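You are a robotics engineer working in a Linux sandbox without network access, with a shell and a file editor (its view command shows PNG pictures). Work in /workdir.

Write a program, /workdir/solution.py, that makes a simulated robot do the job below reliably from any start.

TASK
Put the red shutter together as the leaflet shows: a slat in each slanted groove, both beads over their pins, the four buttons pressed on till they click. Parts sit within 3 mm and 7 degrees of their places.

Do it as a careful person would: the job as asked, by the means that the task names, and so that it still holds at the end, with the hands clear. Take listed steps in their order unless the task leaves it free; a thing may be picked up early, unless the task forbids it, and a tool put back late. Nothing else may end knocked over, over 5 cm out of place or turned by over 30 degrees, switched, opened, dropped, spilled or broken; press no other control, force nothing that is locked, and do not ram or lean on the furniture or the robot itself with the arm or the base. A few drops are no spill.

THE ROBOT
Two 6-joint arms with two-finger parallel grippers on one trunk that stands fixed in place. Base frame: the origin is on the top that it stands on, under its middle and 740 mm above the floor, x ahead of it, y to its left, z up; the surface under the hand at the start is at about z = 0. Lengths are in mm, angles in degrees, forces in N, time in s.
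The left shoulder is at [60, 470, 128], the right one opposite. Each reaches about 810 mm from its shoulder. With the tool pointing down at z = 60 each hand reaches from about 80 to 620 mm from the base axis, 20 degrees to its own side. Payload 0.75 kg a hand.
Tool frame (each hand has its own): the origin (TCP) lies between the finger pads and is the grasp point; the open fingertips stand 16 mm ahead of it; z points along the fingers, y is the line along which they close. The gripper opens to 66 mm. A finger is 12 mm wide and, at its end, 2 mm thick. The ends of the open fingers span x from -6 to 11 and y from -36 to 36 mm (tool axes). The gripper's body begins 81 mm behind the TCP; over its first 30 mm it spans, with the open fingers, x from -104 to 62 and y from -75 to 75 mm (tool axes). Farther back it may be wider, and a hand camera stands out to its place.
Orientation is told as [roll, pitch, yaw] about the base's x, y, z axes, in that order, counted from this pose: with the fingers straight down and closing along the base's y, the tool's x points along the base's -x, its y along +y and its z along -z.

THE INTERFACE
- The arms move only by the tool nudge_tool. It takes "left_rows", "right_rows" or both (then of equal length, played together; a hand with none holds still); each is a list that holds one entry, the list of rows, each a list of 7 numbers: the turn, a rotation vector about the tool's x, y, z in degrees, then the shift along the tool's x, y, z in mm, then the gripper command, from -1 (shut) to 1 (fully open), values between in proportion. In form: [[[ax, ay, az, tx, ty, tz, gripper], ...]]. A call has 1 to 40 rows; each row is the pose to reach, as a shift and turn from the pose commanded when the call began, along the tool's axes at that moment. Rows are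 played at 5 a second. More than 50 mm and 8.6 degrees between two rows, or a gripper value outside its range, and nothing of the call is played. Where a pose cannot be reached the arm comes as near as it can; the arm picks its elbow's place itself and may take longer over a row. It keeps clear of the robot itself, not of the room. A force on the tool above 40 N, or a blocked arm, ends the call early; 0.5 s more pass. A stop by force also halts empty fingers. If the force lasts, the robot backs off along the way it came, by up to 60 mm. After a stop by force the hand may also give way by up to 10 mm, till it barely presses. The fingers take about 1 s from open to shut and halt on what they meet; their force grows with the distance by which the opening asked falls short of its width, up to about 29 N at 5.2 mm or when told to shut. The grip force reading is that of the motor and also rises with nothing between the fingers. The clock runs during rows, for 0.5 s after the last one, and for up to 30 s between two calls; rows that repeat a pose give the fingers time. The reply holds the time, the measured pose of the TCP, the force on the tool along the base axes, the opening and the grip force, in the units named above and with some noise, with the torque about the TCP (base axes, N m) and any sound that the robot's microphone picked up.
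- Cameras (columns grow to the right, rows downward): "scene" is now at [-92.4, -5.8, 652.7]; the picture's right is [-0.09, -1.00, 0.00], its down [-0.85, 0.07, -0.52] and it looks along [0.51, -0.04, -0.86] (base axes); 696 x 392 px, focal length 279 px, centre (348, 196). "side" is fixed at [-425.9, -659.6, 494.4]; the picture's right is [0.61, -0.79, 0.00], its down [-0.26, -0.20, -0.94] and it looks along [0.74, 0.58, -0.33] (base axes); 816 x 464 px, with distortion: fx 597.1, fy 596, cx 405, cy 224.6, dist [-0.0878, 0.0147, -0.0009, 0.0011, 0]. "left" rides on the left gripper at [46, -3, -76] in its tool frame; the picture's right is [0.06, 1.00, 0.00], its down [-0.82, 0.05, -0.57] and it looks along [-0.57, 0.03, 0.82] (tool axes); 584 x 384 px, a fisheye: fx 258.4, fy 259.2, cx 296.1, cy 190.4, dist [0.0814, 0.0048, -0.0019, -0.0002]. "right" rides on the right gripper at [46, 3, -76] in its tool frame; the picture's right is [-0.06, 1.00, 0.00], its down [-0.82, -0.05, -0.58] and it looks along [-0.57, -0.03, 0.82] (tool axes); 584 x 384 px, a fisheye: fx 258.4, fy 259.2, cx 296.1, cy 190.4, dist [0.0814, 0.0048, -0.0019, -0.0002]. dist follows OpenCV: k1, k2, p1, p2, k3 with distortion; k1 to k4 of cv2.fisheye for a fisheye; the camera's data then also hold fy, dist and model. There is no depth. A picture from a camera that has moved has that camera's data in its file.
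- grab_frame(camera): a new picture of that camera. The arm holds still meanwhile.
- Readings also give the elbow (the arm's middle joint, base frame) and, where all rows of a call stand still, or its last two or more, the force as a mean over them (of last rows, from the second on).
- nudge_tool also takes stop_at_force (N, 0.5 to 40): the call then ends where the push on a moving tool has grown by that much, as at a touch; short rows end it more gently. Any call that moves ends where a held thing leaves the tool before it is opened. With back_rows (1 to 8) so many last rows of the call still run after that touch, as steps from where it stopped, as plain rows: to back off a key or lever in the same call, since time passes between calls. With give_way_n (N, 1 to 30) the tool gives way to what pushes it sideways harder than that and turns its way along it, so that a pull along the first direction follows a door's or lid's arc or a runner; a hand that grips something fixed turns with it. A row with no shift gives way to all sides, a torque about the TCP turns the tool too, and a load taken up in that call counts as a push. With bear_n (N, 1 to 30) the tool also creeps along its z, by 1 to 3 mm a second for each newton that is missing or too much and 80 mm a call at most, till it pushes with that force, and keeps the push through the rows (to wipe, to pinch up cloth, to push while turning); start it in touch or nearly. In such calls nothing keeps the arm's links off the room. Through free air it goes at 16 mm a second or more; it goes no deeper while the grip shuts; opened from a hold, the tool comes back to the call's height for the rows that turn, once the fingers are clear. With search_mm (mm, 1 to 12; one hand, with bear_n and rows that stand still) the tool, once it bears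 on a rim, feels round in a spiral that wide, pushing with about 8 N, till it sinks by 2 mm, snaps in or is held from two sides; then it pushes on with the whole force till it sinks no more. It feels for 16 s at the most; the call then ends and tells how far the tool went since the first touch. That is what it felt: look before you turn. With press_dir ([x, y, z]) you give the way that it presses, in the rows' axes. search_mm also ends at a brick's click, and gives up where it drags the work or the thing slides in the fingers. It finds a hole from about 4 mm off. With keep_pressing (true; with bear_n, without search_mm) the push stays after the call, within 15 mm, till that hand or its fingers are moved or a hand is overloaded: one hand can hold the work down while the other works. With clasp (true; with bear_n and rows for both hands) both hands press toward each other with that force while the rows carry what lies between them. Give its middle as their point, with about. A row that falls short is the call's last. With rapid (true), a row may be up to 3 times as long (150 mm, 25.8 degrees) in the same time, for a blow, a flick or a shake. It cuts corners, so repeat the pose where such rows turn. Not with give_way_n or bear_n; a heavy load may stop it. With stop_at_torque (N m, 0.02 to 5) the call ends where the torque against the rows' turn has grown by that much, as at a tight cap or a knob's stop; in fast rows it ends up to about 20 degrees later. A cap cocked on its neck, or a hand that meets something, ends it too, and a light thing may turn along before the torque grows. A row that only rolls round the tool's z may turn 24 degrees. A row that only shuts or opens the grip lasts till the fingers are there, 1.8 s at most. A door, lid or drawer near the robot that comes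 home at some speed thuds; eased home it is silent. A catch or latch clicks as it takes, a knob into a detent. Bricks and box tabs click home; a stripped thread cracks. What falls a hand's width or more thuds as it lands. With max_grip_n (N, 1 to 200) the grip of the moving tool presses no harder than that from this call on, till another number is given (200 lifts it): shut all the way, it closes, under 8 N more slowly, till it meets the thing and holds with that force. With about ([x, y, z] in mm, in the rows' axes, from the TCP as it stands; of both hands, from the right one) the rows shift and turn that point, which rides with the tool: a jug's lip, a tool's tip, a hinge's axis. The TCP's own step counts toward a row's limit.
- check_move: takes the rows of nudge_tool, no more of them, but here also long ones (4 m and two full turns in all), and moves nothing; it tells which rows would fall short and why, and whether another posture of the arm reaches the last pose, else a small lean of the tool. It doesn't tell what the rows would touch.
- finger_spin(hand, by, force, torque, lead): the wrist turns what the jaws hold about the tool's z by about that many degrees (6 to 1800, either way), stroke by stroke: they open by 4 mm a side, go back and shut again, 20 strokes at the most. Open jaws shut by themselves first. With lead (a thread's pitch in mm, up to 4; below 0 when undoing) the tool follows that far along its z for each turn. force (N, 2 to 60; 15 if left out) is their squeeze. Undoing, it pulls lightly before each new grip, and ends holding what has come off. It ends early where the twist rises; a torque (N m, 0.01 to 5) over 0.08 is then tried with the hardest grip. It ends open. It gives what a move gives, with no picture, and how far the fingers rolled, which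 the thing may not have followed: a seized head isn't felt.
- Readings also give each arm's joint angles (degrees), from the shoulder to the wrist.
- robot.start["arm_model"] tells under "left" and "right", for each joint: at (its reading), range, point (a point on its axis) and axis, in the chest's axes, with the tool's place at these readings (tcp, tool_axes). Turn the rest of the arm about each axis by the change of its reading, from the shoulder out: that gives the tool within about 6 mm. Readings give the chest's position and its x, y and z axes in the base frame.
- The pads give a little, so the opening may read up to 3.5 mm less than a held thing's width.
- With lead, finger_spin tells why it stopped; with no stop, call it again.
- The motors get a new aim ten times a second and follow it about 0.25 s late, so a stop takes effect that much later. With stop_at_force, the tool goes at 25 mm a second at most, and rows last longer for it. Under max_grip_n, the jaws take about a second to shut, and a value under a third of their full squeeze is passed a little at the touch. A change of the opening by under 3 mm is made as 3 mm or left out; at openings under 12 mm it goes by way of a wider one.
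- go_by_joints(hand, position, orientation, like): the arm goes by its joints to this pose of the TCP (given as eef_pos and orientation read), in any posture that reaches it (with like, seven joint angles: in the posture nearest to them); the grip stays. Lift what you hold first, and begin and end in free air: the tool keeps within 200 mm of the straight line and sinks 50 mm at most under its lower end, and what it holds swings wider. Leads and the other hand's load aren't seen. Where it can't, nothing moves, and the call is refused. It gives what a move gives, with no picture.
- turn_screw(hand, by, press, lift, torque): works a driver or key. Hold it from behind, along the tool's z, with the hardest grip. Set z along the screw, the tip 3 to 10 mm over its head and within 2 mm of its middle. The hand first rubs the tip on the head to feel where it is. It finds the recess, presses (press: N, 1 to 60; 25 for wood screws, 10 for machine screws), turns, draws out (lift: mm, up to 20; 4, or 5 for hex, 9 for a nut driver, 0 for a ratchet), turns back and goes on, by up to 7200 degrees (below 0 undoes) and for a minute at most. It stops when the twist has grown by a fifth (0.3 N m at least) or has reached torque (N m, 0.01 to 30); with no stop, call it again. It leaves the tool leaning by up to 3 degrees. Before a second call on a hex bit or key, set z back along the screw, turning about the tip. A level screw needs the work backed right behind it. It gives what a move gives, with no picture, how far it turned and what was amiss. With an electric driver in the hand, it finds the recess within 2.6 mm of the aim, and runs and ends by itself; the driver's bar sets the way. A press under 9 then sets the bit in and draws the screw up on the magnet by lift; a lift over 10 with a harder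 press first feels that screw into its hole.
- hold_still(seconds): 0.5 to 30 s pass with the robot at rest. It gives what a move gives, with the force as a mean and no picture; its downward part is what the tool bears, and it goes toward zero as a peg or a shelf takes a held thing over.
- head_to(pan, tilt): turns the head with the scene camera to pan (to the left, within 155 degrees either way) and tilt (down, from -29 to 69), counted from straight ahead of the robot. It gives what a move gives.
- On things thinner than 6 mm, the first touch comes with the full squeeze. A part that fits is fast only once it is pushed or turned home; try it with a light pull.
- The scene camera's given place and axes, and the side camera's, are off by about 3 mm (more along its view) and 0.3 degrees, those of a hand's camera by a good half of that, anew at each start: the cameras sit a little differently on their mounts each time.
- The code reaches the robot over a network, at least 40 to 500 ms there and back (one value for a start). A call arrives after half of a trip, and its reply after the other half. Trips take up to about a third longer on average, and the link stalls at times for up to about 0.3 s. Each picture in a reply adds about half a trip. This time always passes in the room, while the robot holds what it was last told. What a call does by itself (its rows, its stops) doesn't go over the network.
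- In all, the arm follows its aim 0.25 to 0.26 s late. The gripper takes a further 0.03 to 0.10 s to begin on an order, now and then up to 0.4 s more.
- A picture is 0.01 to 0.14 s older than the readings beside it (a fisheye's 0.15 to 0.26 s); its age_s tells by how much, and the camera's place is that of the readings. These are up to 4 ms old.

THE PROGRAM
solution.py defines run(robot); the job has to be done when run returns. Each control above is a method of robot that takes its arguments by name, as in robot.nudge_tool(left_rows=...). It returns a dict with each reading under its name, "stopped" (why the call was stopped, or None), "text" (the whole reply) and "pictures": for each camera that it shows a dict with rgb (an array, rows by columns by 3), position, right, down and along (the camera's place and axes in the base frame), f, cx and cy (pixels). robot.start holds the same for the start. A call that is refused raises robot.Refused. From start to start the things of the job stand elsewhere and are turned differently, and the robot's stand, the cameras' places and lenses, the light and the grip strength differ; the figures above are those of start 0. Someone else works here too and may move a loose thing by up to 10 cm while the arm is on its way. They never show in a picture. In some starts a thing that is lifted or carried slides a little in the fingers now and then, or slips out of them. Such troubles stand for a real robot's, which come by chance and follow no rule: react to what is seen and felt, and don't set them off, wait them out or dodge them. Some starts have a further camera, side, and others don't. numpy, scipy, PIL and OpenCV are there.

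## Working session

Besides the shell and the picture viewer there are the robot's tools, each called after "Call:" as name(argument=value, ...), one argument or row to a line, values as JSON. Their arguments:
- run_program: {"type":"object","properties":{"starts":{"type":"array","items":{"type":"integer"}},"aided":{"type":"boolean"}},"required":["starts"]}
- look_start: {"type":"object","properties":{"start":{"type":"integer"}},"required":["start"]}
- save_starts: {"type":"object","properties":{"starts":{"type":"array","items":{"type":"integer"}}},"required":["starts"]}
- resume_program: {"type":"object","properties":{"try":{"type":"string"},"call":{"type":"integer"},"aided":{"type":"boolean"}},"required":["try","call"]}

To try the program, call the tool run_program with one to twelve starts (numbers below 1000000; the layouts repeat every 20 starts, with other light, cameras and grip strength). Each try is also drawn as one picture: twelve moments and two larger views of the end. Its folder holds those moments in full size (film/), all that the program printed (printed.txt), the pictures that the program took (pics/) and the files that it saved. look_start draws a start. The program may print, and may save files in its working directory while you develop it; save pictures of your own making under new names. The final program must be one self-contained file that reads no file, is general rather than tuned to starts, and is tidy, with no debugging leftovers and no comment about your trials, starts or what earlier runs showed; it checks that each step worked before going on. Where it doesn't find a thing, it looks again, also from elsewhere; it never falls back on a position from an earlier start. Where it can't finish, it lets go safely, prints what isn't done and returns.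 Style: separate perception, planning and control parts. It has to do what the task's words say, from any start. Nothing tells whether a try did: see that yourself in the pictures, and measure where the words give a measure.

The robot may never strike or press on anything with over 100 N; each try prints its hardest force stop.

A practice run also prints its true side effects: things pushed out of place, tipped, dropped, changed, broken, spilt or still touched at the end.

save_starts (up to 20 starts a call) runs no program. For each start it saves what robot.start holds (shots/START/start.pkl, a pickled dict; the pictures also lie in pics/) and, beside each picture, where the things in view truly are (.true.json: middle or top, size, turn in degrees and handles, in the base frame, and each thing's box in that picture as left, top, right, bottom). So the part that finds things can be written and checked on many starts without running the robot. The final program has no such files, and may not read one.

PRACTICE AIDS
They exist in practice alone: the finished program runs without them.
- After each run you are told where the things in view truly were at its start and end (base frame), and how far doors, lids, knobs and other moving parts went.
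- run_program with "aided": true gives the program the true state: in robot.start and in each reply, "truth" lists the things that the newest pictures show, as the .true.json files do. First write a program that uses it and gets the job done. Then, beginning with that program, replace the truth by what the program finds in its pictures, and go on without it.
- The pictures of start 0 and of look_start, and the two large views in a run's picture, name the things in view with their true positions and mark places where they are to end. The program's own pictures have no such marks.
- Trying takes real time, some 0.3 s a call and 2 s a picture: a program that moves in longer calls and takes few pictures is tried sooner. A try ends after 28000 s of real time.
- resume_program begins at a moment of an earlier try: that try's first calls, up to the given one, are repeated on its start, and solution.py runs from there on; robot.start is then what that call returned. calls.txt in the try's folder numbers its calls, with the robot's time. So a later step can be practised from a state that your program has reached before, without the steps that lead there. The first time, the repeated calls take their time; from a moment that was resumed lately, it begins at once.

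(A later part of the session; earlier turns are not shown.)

```bash
cd /workdir; cat src/00_head.py src/a_geometry.py src/b_parts.py src/c_vision.py src/d_shapes.py
```

```text
import copy
import functools
import itertools

import cv2
import numpy as np
from scipy.spatial.transform import Rotation
from scipy.stats import qmc

# ============================== geometry ==============================

X, Y, Z = np.eye(3)
DOWN = np.diag([-1.0, 1.0, -1.0])       # tool axes with the fingers straight down


def pose(position=(0, 0, 0), turn=(0, 0, 0)):
    """4 x 4 transform from a shift and a rotation vector in degrees."""
    out = np.eye(4)
    out[:3, :3] = cv2.Rodrigues(np.radians(np.asarray(turn, float)))[0]
    out[:3, 3] = position
    return out


def turned(vector):
    return pose(turn=vector)


def from_axes(rotation, position):
    out = np.eye(4)
    u, _, v = np.linalg.svd(np.asarray(rotation, float))
    out[:3, :3], out[:3, 3] = u @ v, position
    return out


def tool_pose(position, angles=(0, 0, 0)):
    """Tool pose from a position and [roll, pitch, yaw] as the robot tells them."""
    return from_axes(Rotation.from_euler("xyz", angles, degrees=True).as_matrix() @ DOWN, position)


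def inv(t):
    out = np.eye(4)
    out[:3, :3] = t[:3, :3].T
    out[:3, 3] = -t[:3, :3].T @ t[:3, 3]
    return out


def apply(t, points):
    return np.asarray(points, float) @ t[:3, :3].T + t[:3, 3]


def turn_of(t):
    return Rotation.from_matrix(t[:3, :3]).as_rotvec(degrees=True)


def gap(a, b):
    """Shift and turn that lead from pose a to pose b, along the axes that both are given in."""
    return np.r_[b[:3, 3] - a[:3, 3], turn_of(b @ inv(a))]


def nudged(t, step):
    """Pose t after the shift and turn that gap() tells."""
    out = turned(step[3:]) @ t
    out[:3, 3] = t[:3, 3] + step[:3]
    return out


def shifted(t, shift):
    return pose(shift) @ t


def lifted(place, by):
    return place @ pose((0, 0, by))


def unit(v):
    v = np.asarray(v, float)
    return v / np.maximum(np.linalg.norm(v, axis=-1, keepdims=True), 1e-9)


def norm(v):
    return float(np.linalg.norm(v))


def heading(t):
    return float(np.degrees(np.arctan2(t[1, 0], t[0, 0])))


def box_distance(local, half):
    over = np.abs(local) - half
    return np.linalg.norm(np.maximum(over, 0), axis=-1) + np.minimum(over.max(-1), 0)


class Box:
    """A block: the pose of its middle and its size."""

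    def __init__(self, place, size):
        self.place, self.half = place, np.asarray(size, float) / 2

    @staticmethod
    def between(low, high):
        low, high = np.minimum(low, high), np.maximum(low, high)
        return Box(pose((low + high) / 2), high - low)

    def moved(self, t):
        return Box(t @ self.place, 2 * self.half)

    def grown(self, by):
        return Box(self.place, 2 * (self.half + by))

    def distance(self, points):
        return box_distance(apply(inv(self.place), points), self.half)

    def surface(self, spacing):
        steps = [np.linspace(-1, 1, 1 + int(np.ceil(2 * h / spacing))) for h in self.half]
        grid = np.stack(np.meshgrid(*steps), -1).reshape(-1, 3)
        return apply(self.place, grid[np.abs(grid).max(1) == 1] * self.half)

    def hides(self, points, eye):
        """Whether the block lies between each point and the eye."""
        back = inv(self.place)
        start = apply(back, points)
        way = apply(back, eye) - start
        way = np.where(np.abs(way) < 1e-9, 1e-9, way)
        a, b = (-self.half - start) / way, (self.half - start) / way
        enter, leave = np.minimum(a, b).max(-1), np.maximum(a, b).min(-1)
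        return (enter < leave) & (leave > 0) & (enter < 1)



# ============================== the kit ==============================
# Frame axes: origin on the table under its middle, y along it and away from the heart, z up.
# A part's axes: origin in its middle, x along it, z up as it is to be taken.

FRAME_TOP, FRAME_FOOT = 51.0, 9.0
SLANT = 30.0
MOUTHS = -119.4 + 33.0 * np.arange(9)
SLAT = np.array([158.0, 7.0, 36.0])
BEAD = np.array([350.0, 27.0, 9.0])
BUTTON = np.array([18.0, 18.0, 16.0])
STILE, PIN_SPAN, PIN_TOP = 86.5, 130.0, 70.0
COMB_FLOOR, REST_TOP = 6.0, 12.0
GROOVE_DEPTH = 21.8                     # down the slant, from a groove's mouth to the middle of its slat

SIZES = {"slat": SLAT, "bead": BEAD, "button": BUTTON}
COUNTS = {"slat": 9, "bead": 2, "button": 4}

GROOVES = [pose((0, y, FRAME_TOP), (SLANT, 0, 0)) @ pose((0, 0, -GROOVE_DEPTH)) for y in MOUTHS]
BEAD_SEATS = [pose((s * STILE, 0, FRAME_TOP + BEAD[2] / 2), (0, 0, 90)) for s in (1, -1)]
BUTTON_SEATS = [pose((s * STILE, t * PIN_SPAN, FRAME_TOP + BEAD[2] + BUTTON[2] / 2)) for s in (1, -1) for t in (-1, 1)]

SEATS = {"slat": GROOVES, "bead": BEAD_SEATS, "button": BUTTON_SEATS}

FRAME_BLOCKS = [Box.between((70 * s, -200, FRAME_FOOT), (100 * s, 200, FRAME_TOP)) for s in (1, -1)] + [
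    Box.between((-70, -200, FRAME_FOOT), (70, -135.5, FRAME_TOP)),
    Box.between((-70, 180.4, FRAME_FOOT), (70, 200, FRAME_TOP))]
PINS = [Box(pose((*seat[:2, 3], (FRAME_TOP + PIN_TOP) / 2)), (6, 6, PIN_TOP - FRAME_TOP)) for seat in BUTTON_SEATS]
JIG = [block for s in (1, -1) for block in (Box.between((-113, 166 * s, 0), (113, 200 * s, 27)),
                                            Box.between((-32, 200 * s, 0), (32, 213 * s, 27)))]
STANDS = {"slat": [Box.between((-62, -22, -24), (62, 22, -4))],       # what a part waits on, in its own axes
          "bead": [Box.between((80 * s, -28, -16), (94 * s, 28, -4.5)) for s in (1, -1)], "button": []}
LEAFLET = Box(pose((193, 0, 135), (0, 29, 0)), (6, 414, 310))       # it stands somewhere along y

# ============================== perception ==============================

GAMMA = 1.5


class View:
    """A picture with its camera's lens and the place that the robot gives for it."""

    def __init__(self, picture):
        self.rgb = cv2.GaussianBlur(np.asarray(picture["rgb"], np.float32) ** GAMMA, (0, 0), 0.6) ** (1 / GAMMA)
        self.size = np.array(self.rgb.shape[1::-1])
        self.focal = np.array([picture["f"], picture.get("fy", picture["f"])], float)
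        self.centre = np.array([picture["cx"], picture["cy"]], float) - 0.5
        self.fisheye = picture.get("model") == "fisheye"
        self.k = np.r_[picture.get("dist", []), np.zeros(4)][:4]
        axes = np.array([picture["right"], picture["down"], picture["along"]], float).T
        self.place = from_axes(axes, picture["position"])
        self.fingers_in_front = True        # whether black means a finger that hides things

    def bend(self, t):
        t2, k = t * t, self.k
        return 1 + t2 * (k[0] + t2 * (k[1] + t2 * (k[2] + t2 * k[3])))

    def pixels(self, points):
        """Where points, given in the camera's axes, show."""
        if self.fisheye:
            off = np.hypot(points[..., 0], points[..., 1]) + 1e-9
            angle = np.minimum(np.arctan2(off, points[..., 2]), 1.6)
            scale = angle * self.bend(angle) / off
        else:
            scale = 1 / np.maximum(points[..., 2], 1e-3)
        return points[..., :2] * scale[..., None] * self.focal + self.centre

    def rays(self, pixels):
        flat = (np.asarray(pixels, float) - self.centre) / self.focal
        off = np.linalg.norm(flat, axis=-1, keepdims=True) + 1e-9
        angle = off if self.fisheye else np.arctan(off)
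        for _ in range(10 if self.fisheye else 0):
            angle = off / self.bend(angle)
        return np.concatenate([flat / off * np.sin(angle), np.cos(angle)], -1)

    def on_level(self, pixels, height, place):
        """The points at that height which show at these pixels, with the camera at place."""
        way = self.rays(pixels) @ place[:3, :3].T
        return place[:3, 3] + way * ((height - place[2, 3]) / np.minimum(way[..., 2:], -1e-3))

    def shows(self, pixels, margin=4):
        inside = ((pixels > margin) & (pixels < self.size - 1 - margin)).all(-1)
        if self.fisheye:
            inside &= np.linalg.norm(pixels - self.centre, axis=-1) < 0.5 * self.size[0] - margin
        return inside

    def colours(self, pixels):
        flat = pixels.reshape(-1, pixels.shape[-2], 2).astype(np.float32)
        out = cv2.remap(self.rgb, flat, None, cv2.INTER_LINEAR, borderMode=cv2.BORDER_REPLICATE)
        return out.reshape(pixels.shape[:-1] + (3,))


def ramp(value, low, high):
    return np.clip((value - low) / (high - low), 0, 1)


def red(c):
    return ramp((c[..., 0] - 2 * c[..., 1] + c[..., 2]) / (c[..., 0] + 40), 0.08, 0.2) * ramp(c[..., 0], 35, 55) \
        * ramp(c[..., 0] - c[..., 2], 15, 35)


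def green(c):
    return ramp((2 * c[..., 1] - c[..., 0] - c[..., 2]) / (c[..., 1] + 30), 0.07, 0.14) \
        * ramp(c[..., 1] - c[..., 0], 0, 8)


def pale(c):
    top = c.max(-1)
    return (1 - ramp((top - c.min(-1)) / (top + 10), 0.3, 0.42)) * ramp(top, 70, 100) * (1 - green(c))


def black(c):
    tint = np.maximum(1.6 * (c[..., 0] - c[..., 1]), 4 * (c[..., 1] - np.maximum(c[..., 0], c[..., 2])))
    return 1 - ramp(np.maximum(c.max(-1), tint + 15), 55, 75)


def edge(a, b, first, second, smooth=False):
    """Sample points along a straight edge, each with its direction and the normals of its two faces."""
    a, b = np.asarray(a, float), np.asarray(b, float)
    trim = min(1.5 / norm(b - a), 0.3)
    return [(a + t * (b - a), unit(b - a), unit(first), unit(second), np.full(3, smooth))
            for t in np.linspace(trim, 1 - trim, max(4, int(norm(b - a) / 4)))]


def rim(middle, radius, count, first, second, smooth=False):
    """Sample points round a level circle between two faces, whose normals rise by these angles from outward."""
    outs = [np.array([np.cos(a), np.sin(a), 0]) for a in np.arange(count) * 2 * np.pi / count]
    normal = lambda out, rise: out * np.cos(np.radians(rise)) + Z * np.sin(np.radians(rise))
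    return [(middle + radius * out, np.cross(Z, out), normal(out, first), normal(out, second), np.full(3, smooth)) for out in outs]


class Shape:
    """A solid's edges, its paint, and the blocks of it that may hide an edge."""

    def __init__(self, edges, paint, solids=()):
        self.points, self.along, self.first, self.second, smooth = np.concatenate(edges).transpose(1, 0, 2)
        self.edge = np.repeat(np.arange(len(edges)), [len(samples) for samples in edges])
        self.smooth, self.paint, self.solids = smooth[:, 0] > 0, paint, list(solids)

    def visible(self, view, seen, blockers):
        """Edge points in view, for the pose `seen` in the camera's axes: index, pixel, outward normal, crease."""
        eye = inv(seen)[:3, 3]
        sight = unit(eye - self.points)
        one, two = (sight * self.first).sum(1), (sight * self.second).sum(1)
        pixels = view.pixels(apply(seen, self.points))
        keep = np.where(self.smooth, one * two < 0, np.maximum(one, two) > 0.1) & view.shows(pixels)
        lifted = self.points + 0.3 * (self.first + self.second)
        for box in self.solids + [b.moved(inv(seen)) for b in blockers]:
            keep[keep] = ~box.hides(lifted[keep], eye)
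        index = np.flatnonzero(keep)
        own = np.where(((one > 0.1) | (one > two))[index, None], self.first[index], self.second[index])
        other = self.first[index] + self.second[index] - own
        inward = own * (own * other).sum(1, keepdims=True) - other
        tangent = unit(view.pixels(apply(seen, self.points[index] + 0.2 * self.along[index])) - pixels[index])
        normal = tangent[:, ::-1] * [1, -1]
        side = view.pixels(apply(seen, self.points[index] + 0.2 * inward)) - pixels[index]
        normal *= -np.sign((side * normal).sum(1, keepdims=True))
        return index, pixels[index], normal, np.minimum(one, two)[index] > 0


def find_edges(view, pixels, normals, crease, paint, reach):
    """Searches along each normal for where the paint ends: offset in pixels, found, hidden by a finger."""
    steps = np.arange(-reach - 2.5, reach + 2.6, 0.5)
    strip = view.colours(pixels[:, None] + normals[:, None] * steps[:, None])
    inner = (strip[:, 0:-10] + strip[:, 1:-9] + strip[:, 2:-8]) / 3
    outer = (strip[:, 8:-2] + strip[:, 9:-1] + strip[:, 10:]) / 3
    change = inner - outer
    light = strip ** GAMMA
    slope = ((light[:, 4:-6] - light[:, 6:-4]) * unit(change)).sum(-1)
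    offsets = steps[5:-5]
    score = np.minimum(np.linalg.norm(change, axis=-1), 90) * paint(inner) * (1 - black(outer) * view.fingers_in_front)
    score *= np.where(crease[:, None], change.sum(-1) > 0, 1)
    if reach > 6:
        score *= np.where(crease[:, None], 1, 1 - 0.6 * paint(outer))
    score *= 1 - 0.5 * (offsets / reach) ** 2
    peak = (slope[:, 1:-1] >= slope[:, :-2]) & (slope[:, 1:-1] > slope[:, 2:])
    best = (score[:, 1:-1] * peak).argmax(1) + 1
    row = np.arange(len(best))
    before, at, after = slope[row, best - 1], slope[row, best], slope[row, best + 1]
    fine = 0.25 * (before - after) / np.minimum(before - 2 * at + after, -1e-6)
    found = (score[row, best] > 16) & peak[row, best - 1]
    middle = len(offsets) // 2
    hidden = np.maximum(black(inner[:, middle]), black(outer[:, middle])) * view.fingers_in_front > 0.5
    return offsets[best] + np.clip(fine, -0.3, 0.3), found, hidden


class Fit:
    """A pose in the camera's axes, with how well the picture bears it out."""

    def __init__(self, seen, count, share, covariance):
        self.seen, self.count, self.share, self.covariance = seen, count, share, covariance


def fit_shape(view, shape, seen, spread, reaches=(8, 5, 3, 2), pivot=None, blockers=()):
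    """Moves the shape from the pose `seen` till its edges lie on the picture's.

    spread holds the uncertainty of that pose: three shifts and three turns in the axes `pivot`."""
    pivot = np.eye(4) if pivot is None else pivot
    local, state, weight = inv(pivot) @ seen, np.zeros(6), 1 / np.asarray(spread, float) ** 2
    placed = lambda s: pivot @ pose(s[:3], s[3:]) @ local
    for reach in reaches:
        index, pixels, normals, crease = shape.visible(view, placed(state), blockers)
        if len(index) < 6:
            return Fit(seen, 0, 0.0, np.diag(1 / weight))
        offsets, found, hidden = find_edges(view, pixels, normals, crease, shape.paint, reach)
        points, normals = shape.points[index[found]], normals[found]
        marks = pixels[found] + normals * offsets[found, None]
        misfit = lambda s: ((view.pixels(apply(placed(s), points)) - marks) * normals).sum(1)
        for scale in (reach / 2, reach / 4, reach / 5):
            errors = misfit(state)
            slopes = np.stack([(misfit(state + 0.01 * d) - errors) / 0.01 for d in np.eye(6)], 1)
            trust = 1 / (1 + (errors / scale) ** 2) ** 2 / (0.5 * reach) ** 2
            information = slopes.T @ (slopes * trust[:, None]) + np.diag(weight)
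            state = state - np.linalg.solve(information, slopes.T @ (errors * trust) + weight * state)
    matched = index[found][np.abs(misfit(state)) < 0.8]
    hits, tests = (np.bincount(shape.edge[i], minlength=shape.edge[-1] + 1) for i in (matched, index[found | ~hidden]))
    votes = np.minimum(tests, 6)
    share = (votes * hits / np.maximum(tests, 1)).sum() / max(votes.sum(), 1)
    return Fit(placed(state), len(matched), share, np.linalg.inv(information))



def frame_shape():
    top, foot, edges = FRAME_TOP, FRAME_FOOT, []
    outer, inner, deep, first, last = 99.65, 70.27, 80.18, -135.5, 180.4
    for s in (1, -1):
        edges += [((outer * s, -200, top), (outer * s, 200, top), Z, s * X),
                  ((outer * s, -165, foot), (outer * s, 165, foot), -Z, s * X),
                  ((-outer, 199.7 * s, top), (outer, 199.7 * s, top), Z, s * Y),
                  ((inner * s, first, foot), (inner * s, 160, foot), -Z, -s * X)]
        corners = np.r_[first, np.c_[MOUTHS - 6.5, MOUTHS + 6.5].ravel(), last]
        edges += [((inner * s, a, top), (inner * s, b, top), Z, -s * X) for a, b in corners.reshape(-1, 2)]
        for y in MOUTHS:
            edges += [((inner * s, y - 6.5, top), (deep * s, y - 6.5, top), Z, Y + Z),
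                      ((inner * s, y + 6.5, top), (deep * s, y + 6.5, top), Z, -Y),
                      ((deep * s, y - 6.5, top), (deep * s, y + 6.5, top), Z, -s * X)]
    edges += [((-inner, first, top), (inner, first, top), Z, Y), ((-inner, last, top), (inner, last, top), Z, -Y),
              ((-inner, first, foot), (inner, first, foot), -Z, Y)]
    return Shape([edge(*e) for e in edges], red, FRAME_BLOCKS)


def top_edges(size):
    half = np.asarray(size) / 2
    return [edge((Z + out - along) * half, (Z + out + along) * half, Z, out) for out, along in ((X, Y), (-X, Y), (Y, X), (-Y, X))]


FRAME_SHAPE = frame_shape()
SLAT_SHAPE = Shape(top_edges(SLAT), pale)
BEAD_SHAPE = Shape(top_edges(BEAD - [0.5, 0.5, 0]) + [rim(X * s * PIN_SPAN + Z * 4.5, 3.6, 16, 90, 180) for s in (1, -1)], red)
CAP_SHAPE = Shape([rim(Z * 8, 7.85, 36, 90, 9)], pale)
BUTTON_SHAPE = Shape([rim(Z * 8, 7.9, 48, 90, 9, True) + rim(Z * 1.5, 8.85, 48, 9, 0, True), rim(-Z * 8, 8.45, 48, 0, -90, True)], pale)
SHAPES = {"slat": [SLAT_SHAPE], "bead": [BEAD_SHAPE], "button": [BUTTON_SHAPE, CAP_SHAPE]}
```

```bash
cd /workdir; cat src/d_x_search.py src/d_y_bench.py src/e_kinematics.py
```

```text
class Plan:
    """A picture redrawn as seen from straight above, for one height: a square of the table."""

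    def __init__(self, view, middle, side, height, step, ignored=()):
        self.middle, self.step, self.height = np.asarray(middle, float)[:2], step, height
        self.count = int(side / step) // 2 * 2 + 1
        spread = (np.arange(self.count) - self.count // 2) * step
        x, y = np.meshgrid(self.middle[0] + spread, self.middle[1] + spread)
        self.points = np.stack([x, y, np.full_like(x, height)], -1)
        local = apply(inv(view.place), self.points)
        pixels = view.pixels(local)
        self.rgb = view.colours(pixels)
        self.known = (view.shows(pixels, 1) & (local[..., 2] > 0)) * (1 - black(self.rgb))
        floor = view.place[:3, 3] + (self.points - view.place[:3, 3]) * view.place[2, 3] / (view.place[2, 3] - height)
        for block in ignored:
            self.known[block.hides(floor, view.place[:3, 3])] = 0

    def turned(self, image, yaw):
        turn = cv2.getRotationMatrix2D((self.count // 2,) * 2, float(yaw), 1)
        return cv2.warpAffine(np.float32(image), turn, (self.count, self.count))

    def place(self, row, column, yaw):
        offset = (np.array([column, row]) - self.count // 2) * self.step
        return pose((*self.middle, self.height), (0, 0, yaw)) @ pose((*offset, 0))

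    def mean(self, image, length, width, ahead=0.0, aside=0.0):
        """At each place, the mean over a strip that lies ahead of it and aside."""
        size = tuple(int(max(1, round(s / self.step)) // 2 * 2 + 1) for s in (length, width))
        shift = (-int(round(aside / self.step)), -int(round(ahead / self.step)))
        return np.roll(cv2.blur(image, size, borderType=cv2.BORDER_CONSTANT), shift, (0, 1))

    def bars(self, value, length, width, margin, least, yaws=range(-90, 90, 3)):
        """Bars of this size within which the value is higher than all round: their poses, best first."""
        found = []
        for yaw in yaws:
            known, image = self.turned(self.known, yaw), self.turned(value * self.known, yaw)
            strip = lambda *s: (self.mean(image, *s) + 1e-4) / (self.mean(known, *s) + 1e-2)
            thirds = [strip(length / 3, 0.6 * width, a * length / 3) for a in (-1, 0, 1)]
            inside = (np.minimum.reduce(thirds) + sum(thirds) / 3) / 2
            sides = np.maximum(*[strip(length, 4, 0, s * (width / 2 + margin)) for s in (1, -1)])
            ends = sum(strip(12, 0.6 * width, s * (length / 2 + 8)) for s in (1, -1)) / 2
            score = inside - 0.75 * sides - 0.25 * ends
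            peaks = (score > least) & (score >= cv2.dilate(score, np.ones((7, 15))))
            found += [(score[r, c], self.place(r, c, yaw)) for r, c in np.argwhere(peaks)]
        kept = []
        for score, place in sorted(found, key=lambda item: -item[0]):
            apart = [np.abs(apply(inv(other), place[:3, 3])) for _, other in kept]
            if all(a[0] > 0.8 * length or a[1] > width / 2 + 12 for a in apart):
                kept.append((score, place))
        return kept

    def dots(self, value, least):
        """Round spots of a button's size within which the value is higher than all round, best first."""
        reach = int(22 / self.step)
        radius = np.hypot(*np.mgrid[-reach:reach + 1, -reach:reach + 1]) * self.step
        over = lambda image, mask: cv2.filter2D(np.float32(image), -1, np.float32(mask / mask.sum()))
        ring = (radius > 16) & (radius < 21)
        score = over(value * self.known, radius < 9) - over(value * self.known, ring) / (over(self.known, ring) + 1e-3)
        plain = over(np.maximum(green(self.rgb), red(self.rgb)) * self.known, ring) > 0.55 * over(self.known, ring) + 0.1
        peaks = (score > least) & (score >= cv2.dilate(score, np.uint8(radius < 15))) & plain
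        return sorted(((score[r, c], self.place(r, c, 0)) for r, c in np.argwhere(peaks)), key=lambda item: -item[0])


def whiteness(rgb):
    return np.log(np.clip(rgb.min(-1), 60, None) / 60) * (1 - red(rgb))


def spot_frame(view):
    """The frame's rough pose: the best place for a red ring with a broad end."""
    plan, best = Plan(view, (330, 0), 1000, FRAME_TOP, 4), (0, None)
    for yaw in range(-21, 22, 3):
        paint = plan.turned(red(plan.rgb), yaw)
        ring = [plan.mean(paint, 24, 390, s * 85, 0) for s in (1, -1)]
        ring += [plan.mean(paint, 140, 56, 0, -168), plan.mean(paint, 140, 14, 0, 190)]
        around = [plan.mean(paint, 12, 390, 110, 0), plan.mean(paint, 70, 280, -30, 22)]
        around += [plan.mean(paint, 190, 16, 0, s * 212) for s in (1, -1)]
        score = (sum(ring) - sum(around)) / 4
        row, column = np.unravel_index(score.argmax(), score.shape)
        if score[row, column] > best[0]:
            best = (score[row, column], shifted(plan.place(row, column, yaw), -Z * FRAME_TOP))
    return best


def spot_leaflet(view, frame):
    """The leaflet, which stands behind the frame: a block round the best place for a pale sheet."""
    shifts, half = np.arange(-500, 501, 5.0), int(LEAFLET.half[1] / 5)
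    y, z = np.meshgrid(shifts, np.linspace(-70, 145, 30))
    pixels = view.pixels(apply(inv(view.place) @ frame @ LEAFLET.place, np.stack([0 * y, y, z], -1)))
    shown = view.shows(pixels)
    profile = (pale(view.colours(pixels)) * shown).sum(0) / (shown.sum(0) + 1)
    window = np.r_[-np.ones(8), np.ones(8), np.full(2 * half - 15, 0.3), np.ones(8), -np.ones(8)]
    shift = shifts[np.convolve(profile, window, "same").argmax()]
    return Box(frame @ shifted(LEAFLET.place, Y * shift), 2 * LEAFLET.half + Y * 20)

CONVINCING, LIKELY = 0.8, 0.7        # shares of a shape's edges that a picture bears out


def fit_in(view, shape, place, spread, reaches, blockers=(), pivot=None, tries=1):
    """Fits a shape from a guess in the base frame, and from other starts round it till one is convincing.

    The spread counts along the axes of the pivot, or else of the guess."""
    back = inv(view.place)
    pivot, blockers = back @ (place if pivot is None else pivot), [block.moved(back) for block in blockers]
    best = fit_shape(view, shape, back @ place, spread, reaches, pivot, blockers)
    for i, start in enumerate(qmc.Halton(6, scramble=False).random(tries)[1:]):
        if best.share >= CONVINCING:
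            break
        step = (2 * start - 1) * np.asarray(spread) * (1.5 + 2.5 * i / tries)
        fit = fit_shape(view, shape, pivot @ pose(step[:3], step[3:]) @ inv(pivot) @ back @ place, spread, reaches, pivot, blockers)
        if fit.share * min(fit.count, 30) > best.share * min(best.count, 30):
            best = fit
    best.place = view.place @ best.seen
    return best


def fit_part(view, shapes, place, spread, blockers=(), pivot=None, tries=30):
    """The best fit of one of a part's shapes, or None if the picture bears none out."""
    fits = [fit_in(view, shape, place, spread, (14, 10, 7, 5, 3, 2), blockers, pivot, tries) for shape in shapes]
    return max((fit for fit in fits if fit.share > LIKELY and fit.count >= 15), key=lambda fit: fit.share, default=None)


class Part:
    """A part: its kind, where it was last seen, the seat that it is meant for, and whether it is in."""

    def __init__(self, kind, place):
        self.kind, self.place, self.seat, self.seated = kind, place, None, False

    def block(self):
        return Box(self.place, SIZES[self.kind])


class Bench:
    """What is known of the things on the table, and how pictures keep that up to date."""

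    def __init__(self, view, arms):
        self.arms, self.parts, self.stands = arms, [], []
        self.feet, self.post = robot_feet([arm.chain for arm in arms]), rod(Z * 90, view.place[:3, 3], 50)
        self.frame = self.leaflet = self.calibration = None

    def find_frame(self, view):
        score, rough = spot_frame(view)
        if score < 0.5:
            return False
        fit = fit_in(view, FRAME_SHAPE, rough, [6, 6, 3, 0.4, 0.4, 2], (5, 3, 2))
        if fit.share < 0.5:
            return False
        self.frame = pose((*fit.place[:2, 3], 0), (0, 0, heading(fit.place)))
        self.leaflet = spot_leaflet(view, self.frame)
        self.calibration = Calibration(self.arms, self.frame)
        return True

    def resting(self, without=()):
        return [p for p in self.parts if p not in without and all(p is not arm.part for arm in self.arms)]

    def loose(self, kind):
        return [p for p in self.resting() if p.kind == kind and not p.seated]

    def free_seats(self, kind):
        return [seat for seat in SEATS[kind] if not any(p.seated and p.seat is seat for p in self.parts)]

    def forget(self, part, near):
        """Gives up what is known of a part, and of loose ones like it that may have been moved with it."""
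        close = lambda place: norm(place[:2, 3] - near[:2]) < 150
        self.parts = [p for p in self.parts if p is not part and not (p in self.loose(part.kind) and close(p.place))]
        self.stands = [(kind, block) for kind, block in self.stands if kind != part.kind or not close(block.place)]

    def lacking(self, kind):
        return COUNTS[kind] - sum(part.kind == kind for part in self.parts)

    def frame_blocks(self, grown=0.0):
        return [block.moved(self.frame).grown(grown) for block in FRAME_BLOCKS]

    def obstacles(self, without=()):
        fixed = self.feet + [self.post, self.leaflet] + [block.moved(self.frame) for block in PINS + JIG + FRAME_BLOCKS]
        return fixed + [block for _, block in self.stands] + [p.block() for p in self.resting(without)]

    def blockers(self, arm, view, without=None):
        """What may hide an edge from this hand's camera."""
        out = [p.block().grown(0.8) for p in self.resting([without])]
        if arm.part and arm.part is not without:
            out.append(Box(view.tool @ arm.held, SIZES[arm.part.kind]).grown(2))
        return out

    def see_frame(self, arm, view):
        """The frame's pose as this picture has it, or None; the calibration learns from it."""
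        blockers = self.blockers(arm, view)
        if self.calibration.count(arm) < 4:
            fit = fit_in(view, FRAME_SHAPE, self.frame, [5, 5, 5, 3, 3, 3], (30, 22, 15, 10, 6, 4, 3, 2), blockers, view.place, 20)
            fits = [fit_in(view, FRAME_SHAPE, fit.place @ pose(Y * grooves * (MOUTHS[1] - MOUTHS[0])), [5, 5, 5, 3, 3, 3],
                           (6, 4, 3, 2), blockers, view.place) for grooves in (-2, -1, 0, 1, 2)]
            fit = max(fits, key=lambda fit: fit.count)
        else:
            fit = fit_in(view, FRAME_SHAPE, self.frame, [1.5, 1.5, 1.5, 0.4, 0.4, 0.4], (8, 5, 3, 2), blockers, view.place, 12)
        if fit.share < LIKELY or fit.count < 60:
            return None
        self.calibration.learn_frame(arm, view.joints, fit)
        arm.locate(view)
        self.frame = self.calibration.frame()
        return view.place @ fit.seen

    def see_loose(self, arm, view, part):
        """Finds a part near where it was last seen."""
        spread = [6, 6, 0.1, 0.1, 0.1, 0.1] if part.kind == "button" else [5, 5, 0.4, 0.5, 0.2, 2]
        fit = fit_part(view, SHAPES[part.kind], part.place, spread, self.blockers(arm, view, part) + self.frame_blocks())
        if fit:
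            part.place = fit.place
        return bool(fit)

    def see_held(self, arm, view):
        """Finds how the part sits in the fingers."""
        spread = [2, 1, 2.5, 0.1, 1.5, 0.1] if arm.part.kind == "button" else [3, 1.5, 3, 0.2, 2.5, 0.5]
        fit = fit_part(view, SHAPES[arm.part.kind][:1], view.tool @ arm.held, spread, pivot=view.tool, tries=40)
        if fit:
            if arm.part.kind == "slat":
                self.calibration.learn_grip(arm, fit.seen)
            arm.held = arm.chain.mount @ fit.seen
        return bool(fit)

    @staticmethod
    def see_offered(view, place):
        """The pose of a slat that the other hand holds out at about this place."""
        view.fingers_in_front = False
        fit = fit_part(view, SHAPES["slat"], place, [2, 2, 2, 0.5, 0.5, 0.5])
        return fit.place if fit else place

    def see_seated(self, arm, view, part):
        """The part's pose in the axes of the seat that it should be in, or None."""
        frame = self.see_frame(arm, view)
        target = (self.frame if frame is None else frame) @ part.seat
        fit = fit_part(view, SHAPES[part.kind], target, [1, 1, 4, 1, 1, 0.3], self.blockers(arm, view, part) + self.frame_blocks(-1)[2:])
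        return fit and inv(target) @ fit.place

    def spot(self, view, kind, middle, side, step):
        """Rough poses, best first, of what looks like a loose part in a square of the table."""
        ignored = [self.leaflet, Box.between((-104, -204, 0), (104, 204, PIN_TOP)).moved(self.frame)] + self.feet
        if kind == "slat":
            plan = Plan(view, middle, side, COMB_FLOOR + SLAT[2], step, ignored)
            found = plan.bars(whiteness(plan.rgb), SLAT[0], SLAT[1], 5, 0.22)
        elif kind == "bead":
            plan = Plan(view, middle, side, REST_TOP + BEAD[2], step, ignored)
            found = plan.bars(red(plan.rgb), BEAD[0], BEAD[1], 11, 0.6)
        else:
            plan = Plan(view, middle, side, 10, step, ignored + [p.block().grown(5) for p in self.loose("slat")])
            found = [(score, shifted(place, Z * (BUTTON[2] - 10))) for score, place in plan.dots(whiteness(plan.rgb), 0.3)]
        return [Part(kind, lifted(place, -SIZES[kind][2] / 2)) for _, place in found]

    def is_new(self, part):
        return all(p.block().distance(part.place[:3, 3]) > 8 for p in self.resting())

    def hints(self, view, kind):
        """What the scene camera takes for loose parts that are not known yet."""
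        fit = fit_in(view, FRAME_SHAPE, self.frame, [4, 4, 4, 0.4, 0.4, 0.4], (5, 3, 2),
                     [p.block() for p in self.resting() if p.seated], view.place)
        if fit.share > 0.5:
            view.place = self.frame @ inv(fit.seen)
        found = self.spot(view, kind, (250, 0), 1200, 3 if kind == "bead" else 2)
        return [part for part in found if -150 < part.place[0, 3] < 700 and abs(part.place[1, 3]) < 590]

    def find(self, arm, view, kind, near):
        """Adds the parts of this kind that a hand's picture shows near a place."""
        for part in self.spot(view, kind, near, 640 if kind == "bead" else 460, 1.5)[:10]:
            if self.lacking(kind) and self.is_new(part) and self.see_loose(arm, view, part) and self.is_new(part):
                self.parts.append(part)
                self.stands += [(kind, block.moved(part.place)) for block in STANDS[kind]]


# ============================== planning ==============================

JOINTS = [0, 1, 3, 4, 5, 6]                 # the readings hold a seventh joint that never moves


class Chain:
    """Forward and inverse kinematics of one arm, in the base frame."""

    def __init__(self, model, chest, mount):
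        self.home = np.array(model["at"])[JOINTS]
        self.limits = np.array(model["range"])[JOINTS]
        self.axes = unit(np.array(model["axis"])[JOINTS]) @ chest[:3, :3].T
        self.points = apply(chest, np.array(model["point"])[JOINTS])
        self.tool = chest @ from_axes(np.array(model["tool_axes"]).T, model["tcp"])
        self.shoulder, elbow, wrist = self.points[[1, 2, 4]]
        self.upper, self.fore, self.hand = norm(elbow - self.shoulder), norm(wrist - elbow), norm(self.tool[:3, 3] - wrist)
        self.home_fold = self.fold(wrist)
        self.offsets, self.stand, self.mount = np.zeros(6), np.eye(4), mount

    def corrected(self, errors):
        """This arm with errors in its joints' zeros, its camera's seat and its stand."""
        out = copy.copy(self)
        out.offsets, out.mount = errors[:6], self.mount @ pose(errors[6:9], errors[9:12])
        out.stand = pose(self.shoulder + errors[12:15], errors[15:18]) @ pose(-self.shoulder)
        return out

    def frames(self, q):
        """The tool's pose, and each joint's axis and a point on it."""
        t, axes, points = self.stand, np.empty((6, 3)), np.empty((6, 3))
        for j, angle in enumerate(q + self.offsets - self.home):
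            axes[j], points[j] = t[:3, :3] @ self.axes[j], apply(t, self.points[j])
            step = turned(self.axes[j] * angle)
            step[:3, 3] = self.points[j] - step[:3, :3] @ self.points[j]
            t = t @ step
        return t @ self.tool, axes, points

    def forward(self, q):
        return self.frames(q)[0]

    def jacobian(self, q):
        tool, axes, points = self.frames(q)
        return tool, np.vstack([np.radians(np.cross(axes, tool[:3, 3] - points)).T, axes.T])

    def fold(self, wrist):
        """Bearing, lean of the upper arm and bend of the elbow that bring the wrist to this point."""
        way = wrist - self.shoulder
        span = np.clip(norm(way), 30, self.upper + self.fore - 0.1)
        lean = np.arccos(way[2] / norm(way)) - np.arccos((self.upper ** 2 + span ** 2 - self.fore ** 2) / (2 * self.upper * span))
        bend = np.arccos((span ** 2 - self.upper ** 2 - self.fore ** 2) / (2 * self.upper * self.fore))
        return np.degrees([np.arctan2(way[1], way[0]) * np.sign(self.axes[0, 2]), lean, bend])

    def posture(self, target):
        """Joint angles for this pose, with the elbow up and the wrist bent forward; or None."""
        wrist = apply(inv(self.stand) @ target, -Z * self.hand)
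        if norm(wrist - self.shoulder) > self.upper + self.fore - 1:
            return None
        q = np.r_[self.home[:3] + self.fold(wrist) - self.home_fold, 0, 0, 0]
        straight, axes, _ = self.frames(q - self.offsets)
        signs = np.sign([axes[3] @ straight[:3, 2], axes[4] @ straight[:3, 1], axes[5] @ straight[:3, 2]])
        turn = Rotation.from_matrix(straight[:3, :3].T @ target[:3, :3] @ turned((0, 1e-3, 0))[:3, :3])
        q[3:] = turn.as_euler("ZYZ", degrees=True) * signs
        if q[4] < 0:
            q[3:] = q[3] + 180, -q[4], q[5] + 180
        return self.solve(target, (q - self.offsets + 180) % 360 - 180)

    def solve(self, target, q):
        """Joint angles near q that give this pose, or None."""
        q, scale = np.array(q, float), np.array([1, 1, 1, 4, 4, 4.0])
        for _ in range(25):
            tool, jacobian = self.jacobian(q)
            error = gap(tool, target) * scale
            if norm(error) < 0.01:
                return q
            jacobian = jacobian * scale[:, None]
            step = np.linalg.solve(jacobian.T @ jacobian + 0.02 * np.eye(6), jacobian.T @ error)
            q += step * min(1, 15 / np.abs(step).max())
        return None

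    def ease(self, q):
        """Degrees to the nearest joint limit, stretched elbow or straight wrist."""
        return min((q - self.limits[:, 0]).min(), (self.limits[:, 1] - q).min(),
                   q[2] - self.home[2] + self.home_fold[2] - 12, q[4] - 12)

    def loads(self, q):
        """Roughly the torque of the arm's weight about each joint, in N m."""
        tool, axes, points = self.frames(q)
        masses = [(1, 0.8, 0.3 * points[1] + 0.7 * points[2]), (2, 0.6, 0.5 * (points[2] + points[4])),
                  (4, 0.9, 0.5 * (points[4] + tool[:3, 3]))]
        out = np.zeros(6)
        for last, mass, place in masses:
            arms = np.cross(place - points[:last + 1], -Z * mass * 9.81e-3)
            out[:last + 1] += (arms * axes[:last + 1]).sum(1)
        return out


class Calibration:
    """How the arms truly stand against their readings, and where the frame is: learnt from the hands' pictures."""

    ARM_SPREAD = [2.5] * 6 + [1.5, 1.5, 2, 0.2, 0.2, 0.2] + [1.2, 1.2, 1.2, 0.2, 0.2, 0.01]
    SPREAD = np.array(ARM_SPREAD * 2 + [5, 5, 0.4, 0.03, 0.03, 0.5])
    FLOOR = np.diag([0.35] * 3 + [0.07] * 3) ** 2

    def __init__(self, arms, frame):
        self.arms, self.first_frame = arms, frame
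        self.values, self.sightings = np.zeros(len(self.SPREAD)), []

    def chain(self, arm, values):
        return arm.model.corrected(values[18 * self.arms.index(arm):][:18])

    def frame(self, values=None):
        return nudged(self.first_frame, (self.values if values is None else values)[-6:])

    def count(self, arm):
        return sum(sighting[0] is arm for sighting in self.sightings)

    def learn_grip(self, arm, seen):
        """A gripped part, seen at this pose from the camera, lies midway between the fingers."""
        self.learn(arm, lambda values: (self.chain(arm, values).mount @ seen)[1:2, 3] / 0.3)

    def learn_frame(self, arm, joints, fit):
        weight = np.linalg.inv(np.linalg.cholesky(fit.covariance + self.FLOOR))

        def misfit(values):
            chain = self.chain(arm, values)
            off = inv(chain.forward(joints) @ chain.mount) @ self.frame(values) @ inv(fit.seen)
            return weight @ np.r_[off[:3, 3], turn_of(off)]

        self.learn(arm, misfit)

    def learn(self, arm, misfit):
        self.sightings.append([arm, misfit, None])
        young = self.count(arm) < 5
        for _ in range(3):
            information, pull = np.diag(self.SPREAD ** -2), self.values / self.SPREAD ** 2
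            for sighting in self.sightings:
                errors = sighting[1](self.values)
                fresh = young and sighting[0] is arm
                if fresh or sighting[2] is None:
                    steps = 0.01 * np.eye(len(self.values))
                    sighting[2] = np.stack([sighting[1](self.values + step) - errors for step in steps], 1) / 0.01
                trust = 1 if fresh else 1 / (1 + errors @ errors / 60)
                information = information + trust * sighting[2].T @ sighting[2]
                pull = pull + trust * sighting[2].T @ errors
            self.values = self.values - np.linalg.solve(information, pull)
        for each in self.arms:
            each.chain = self.chain(each, self.values)
```

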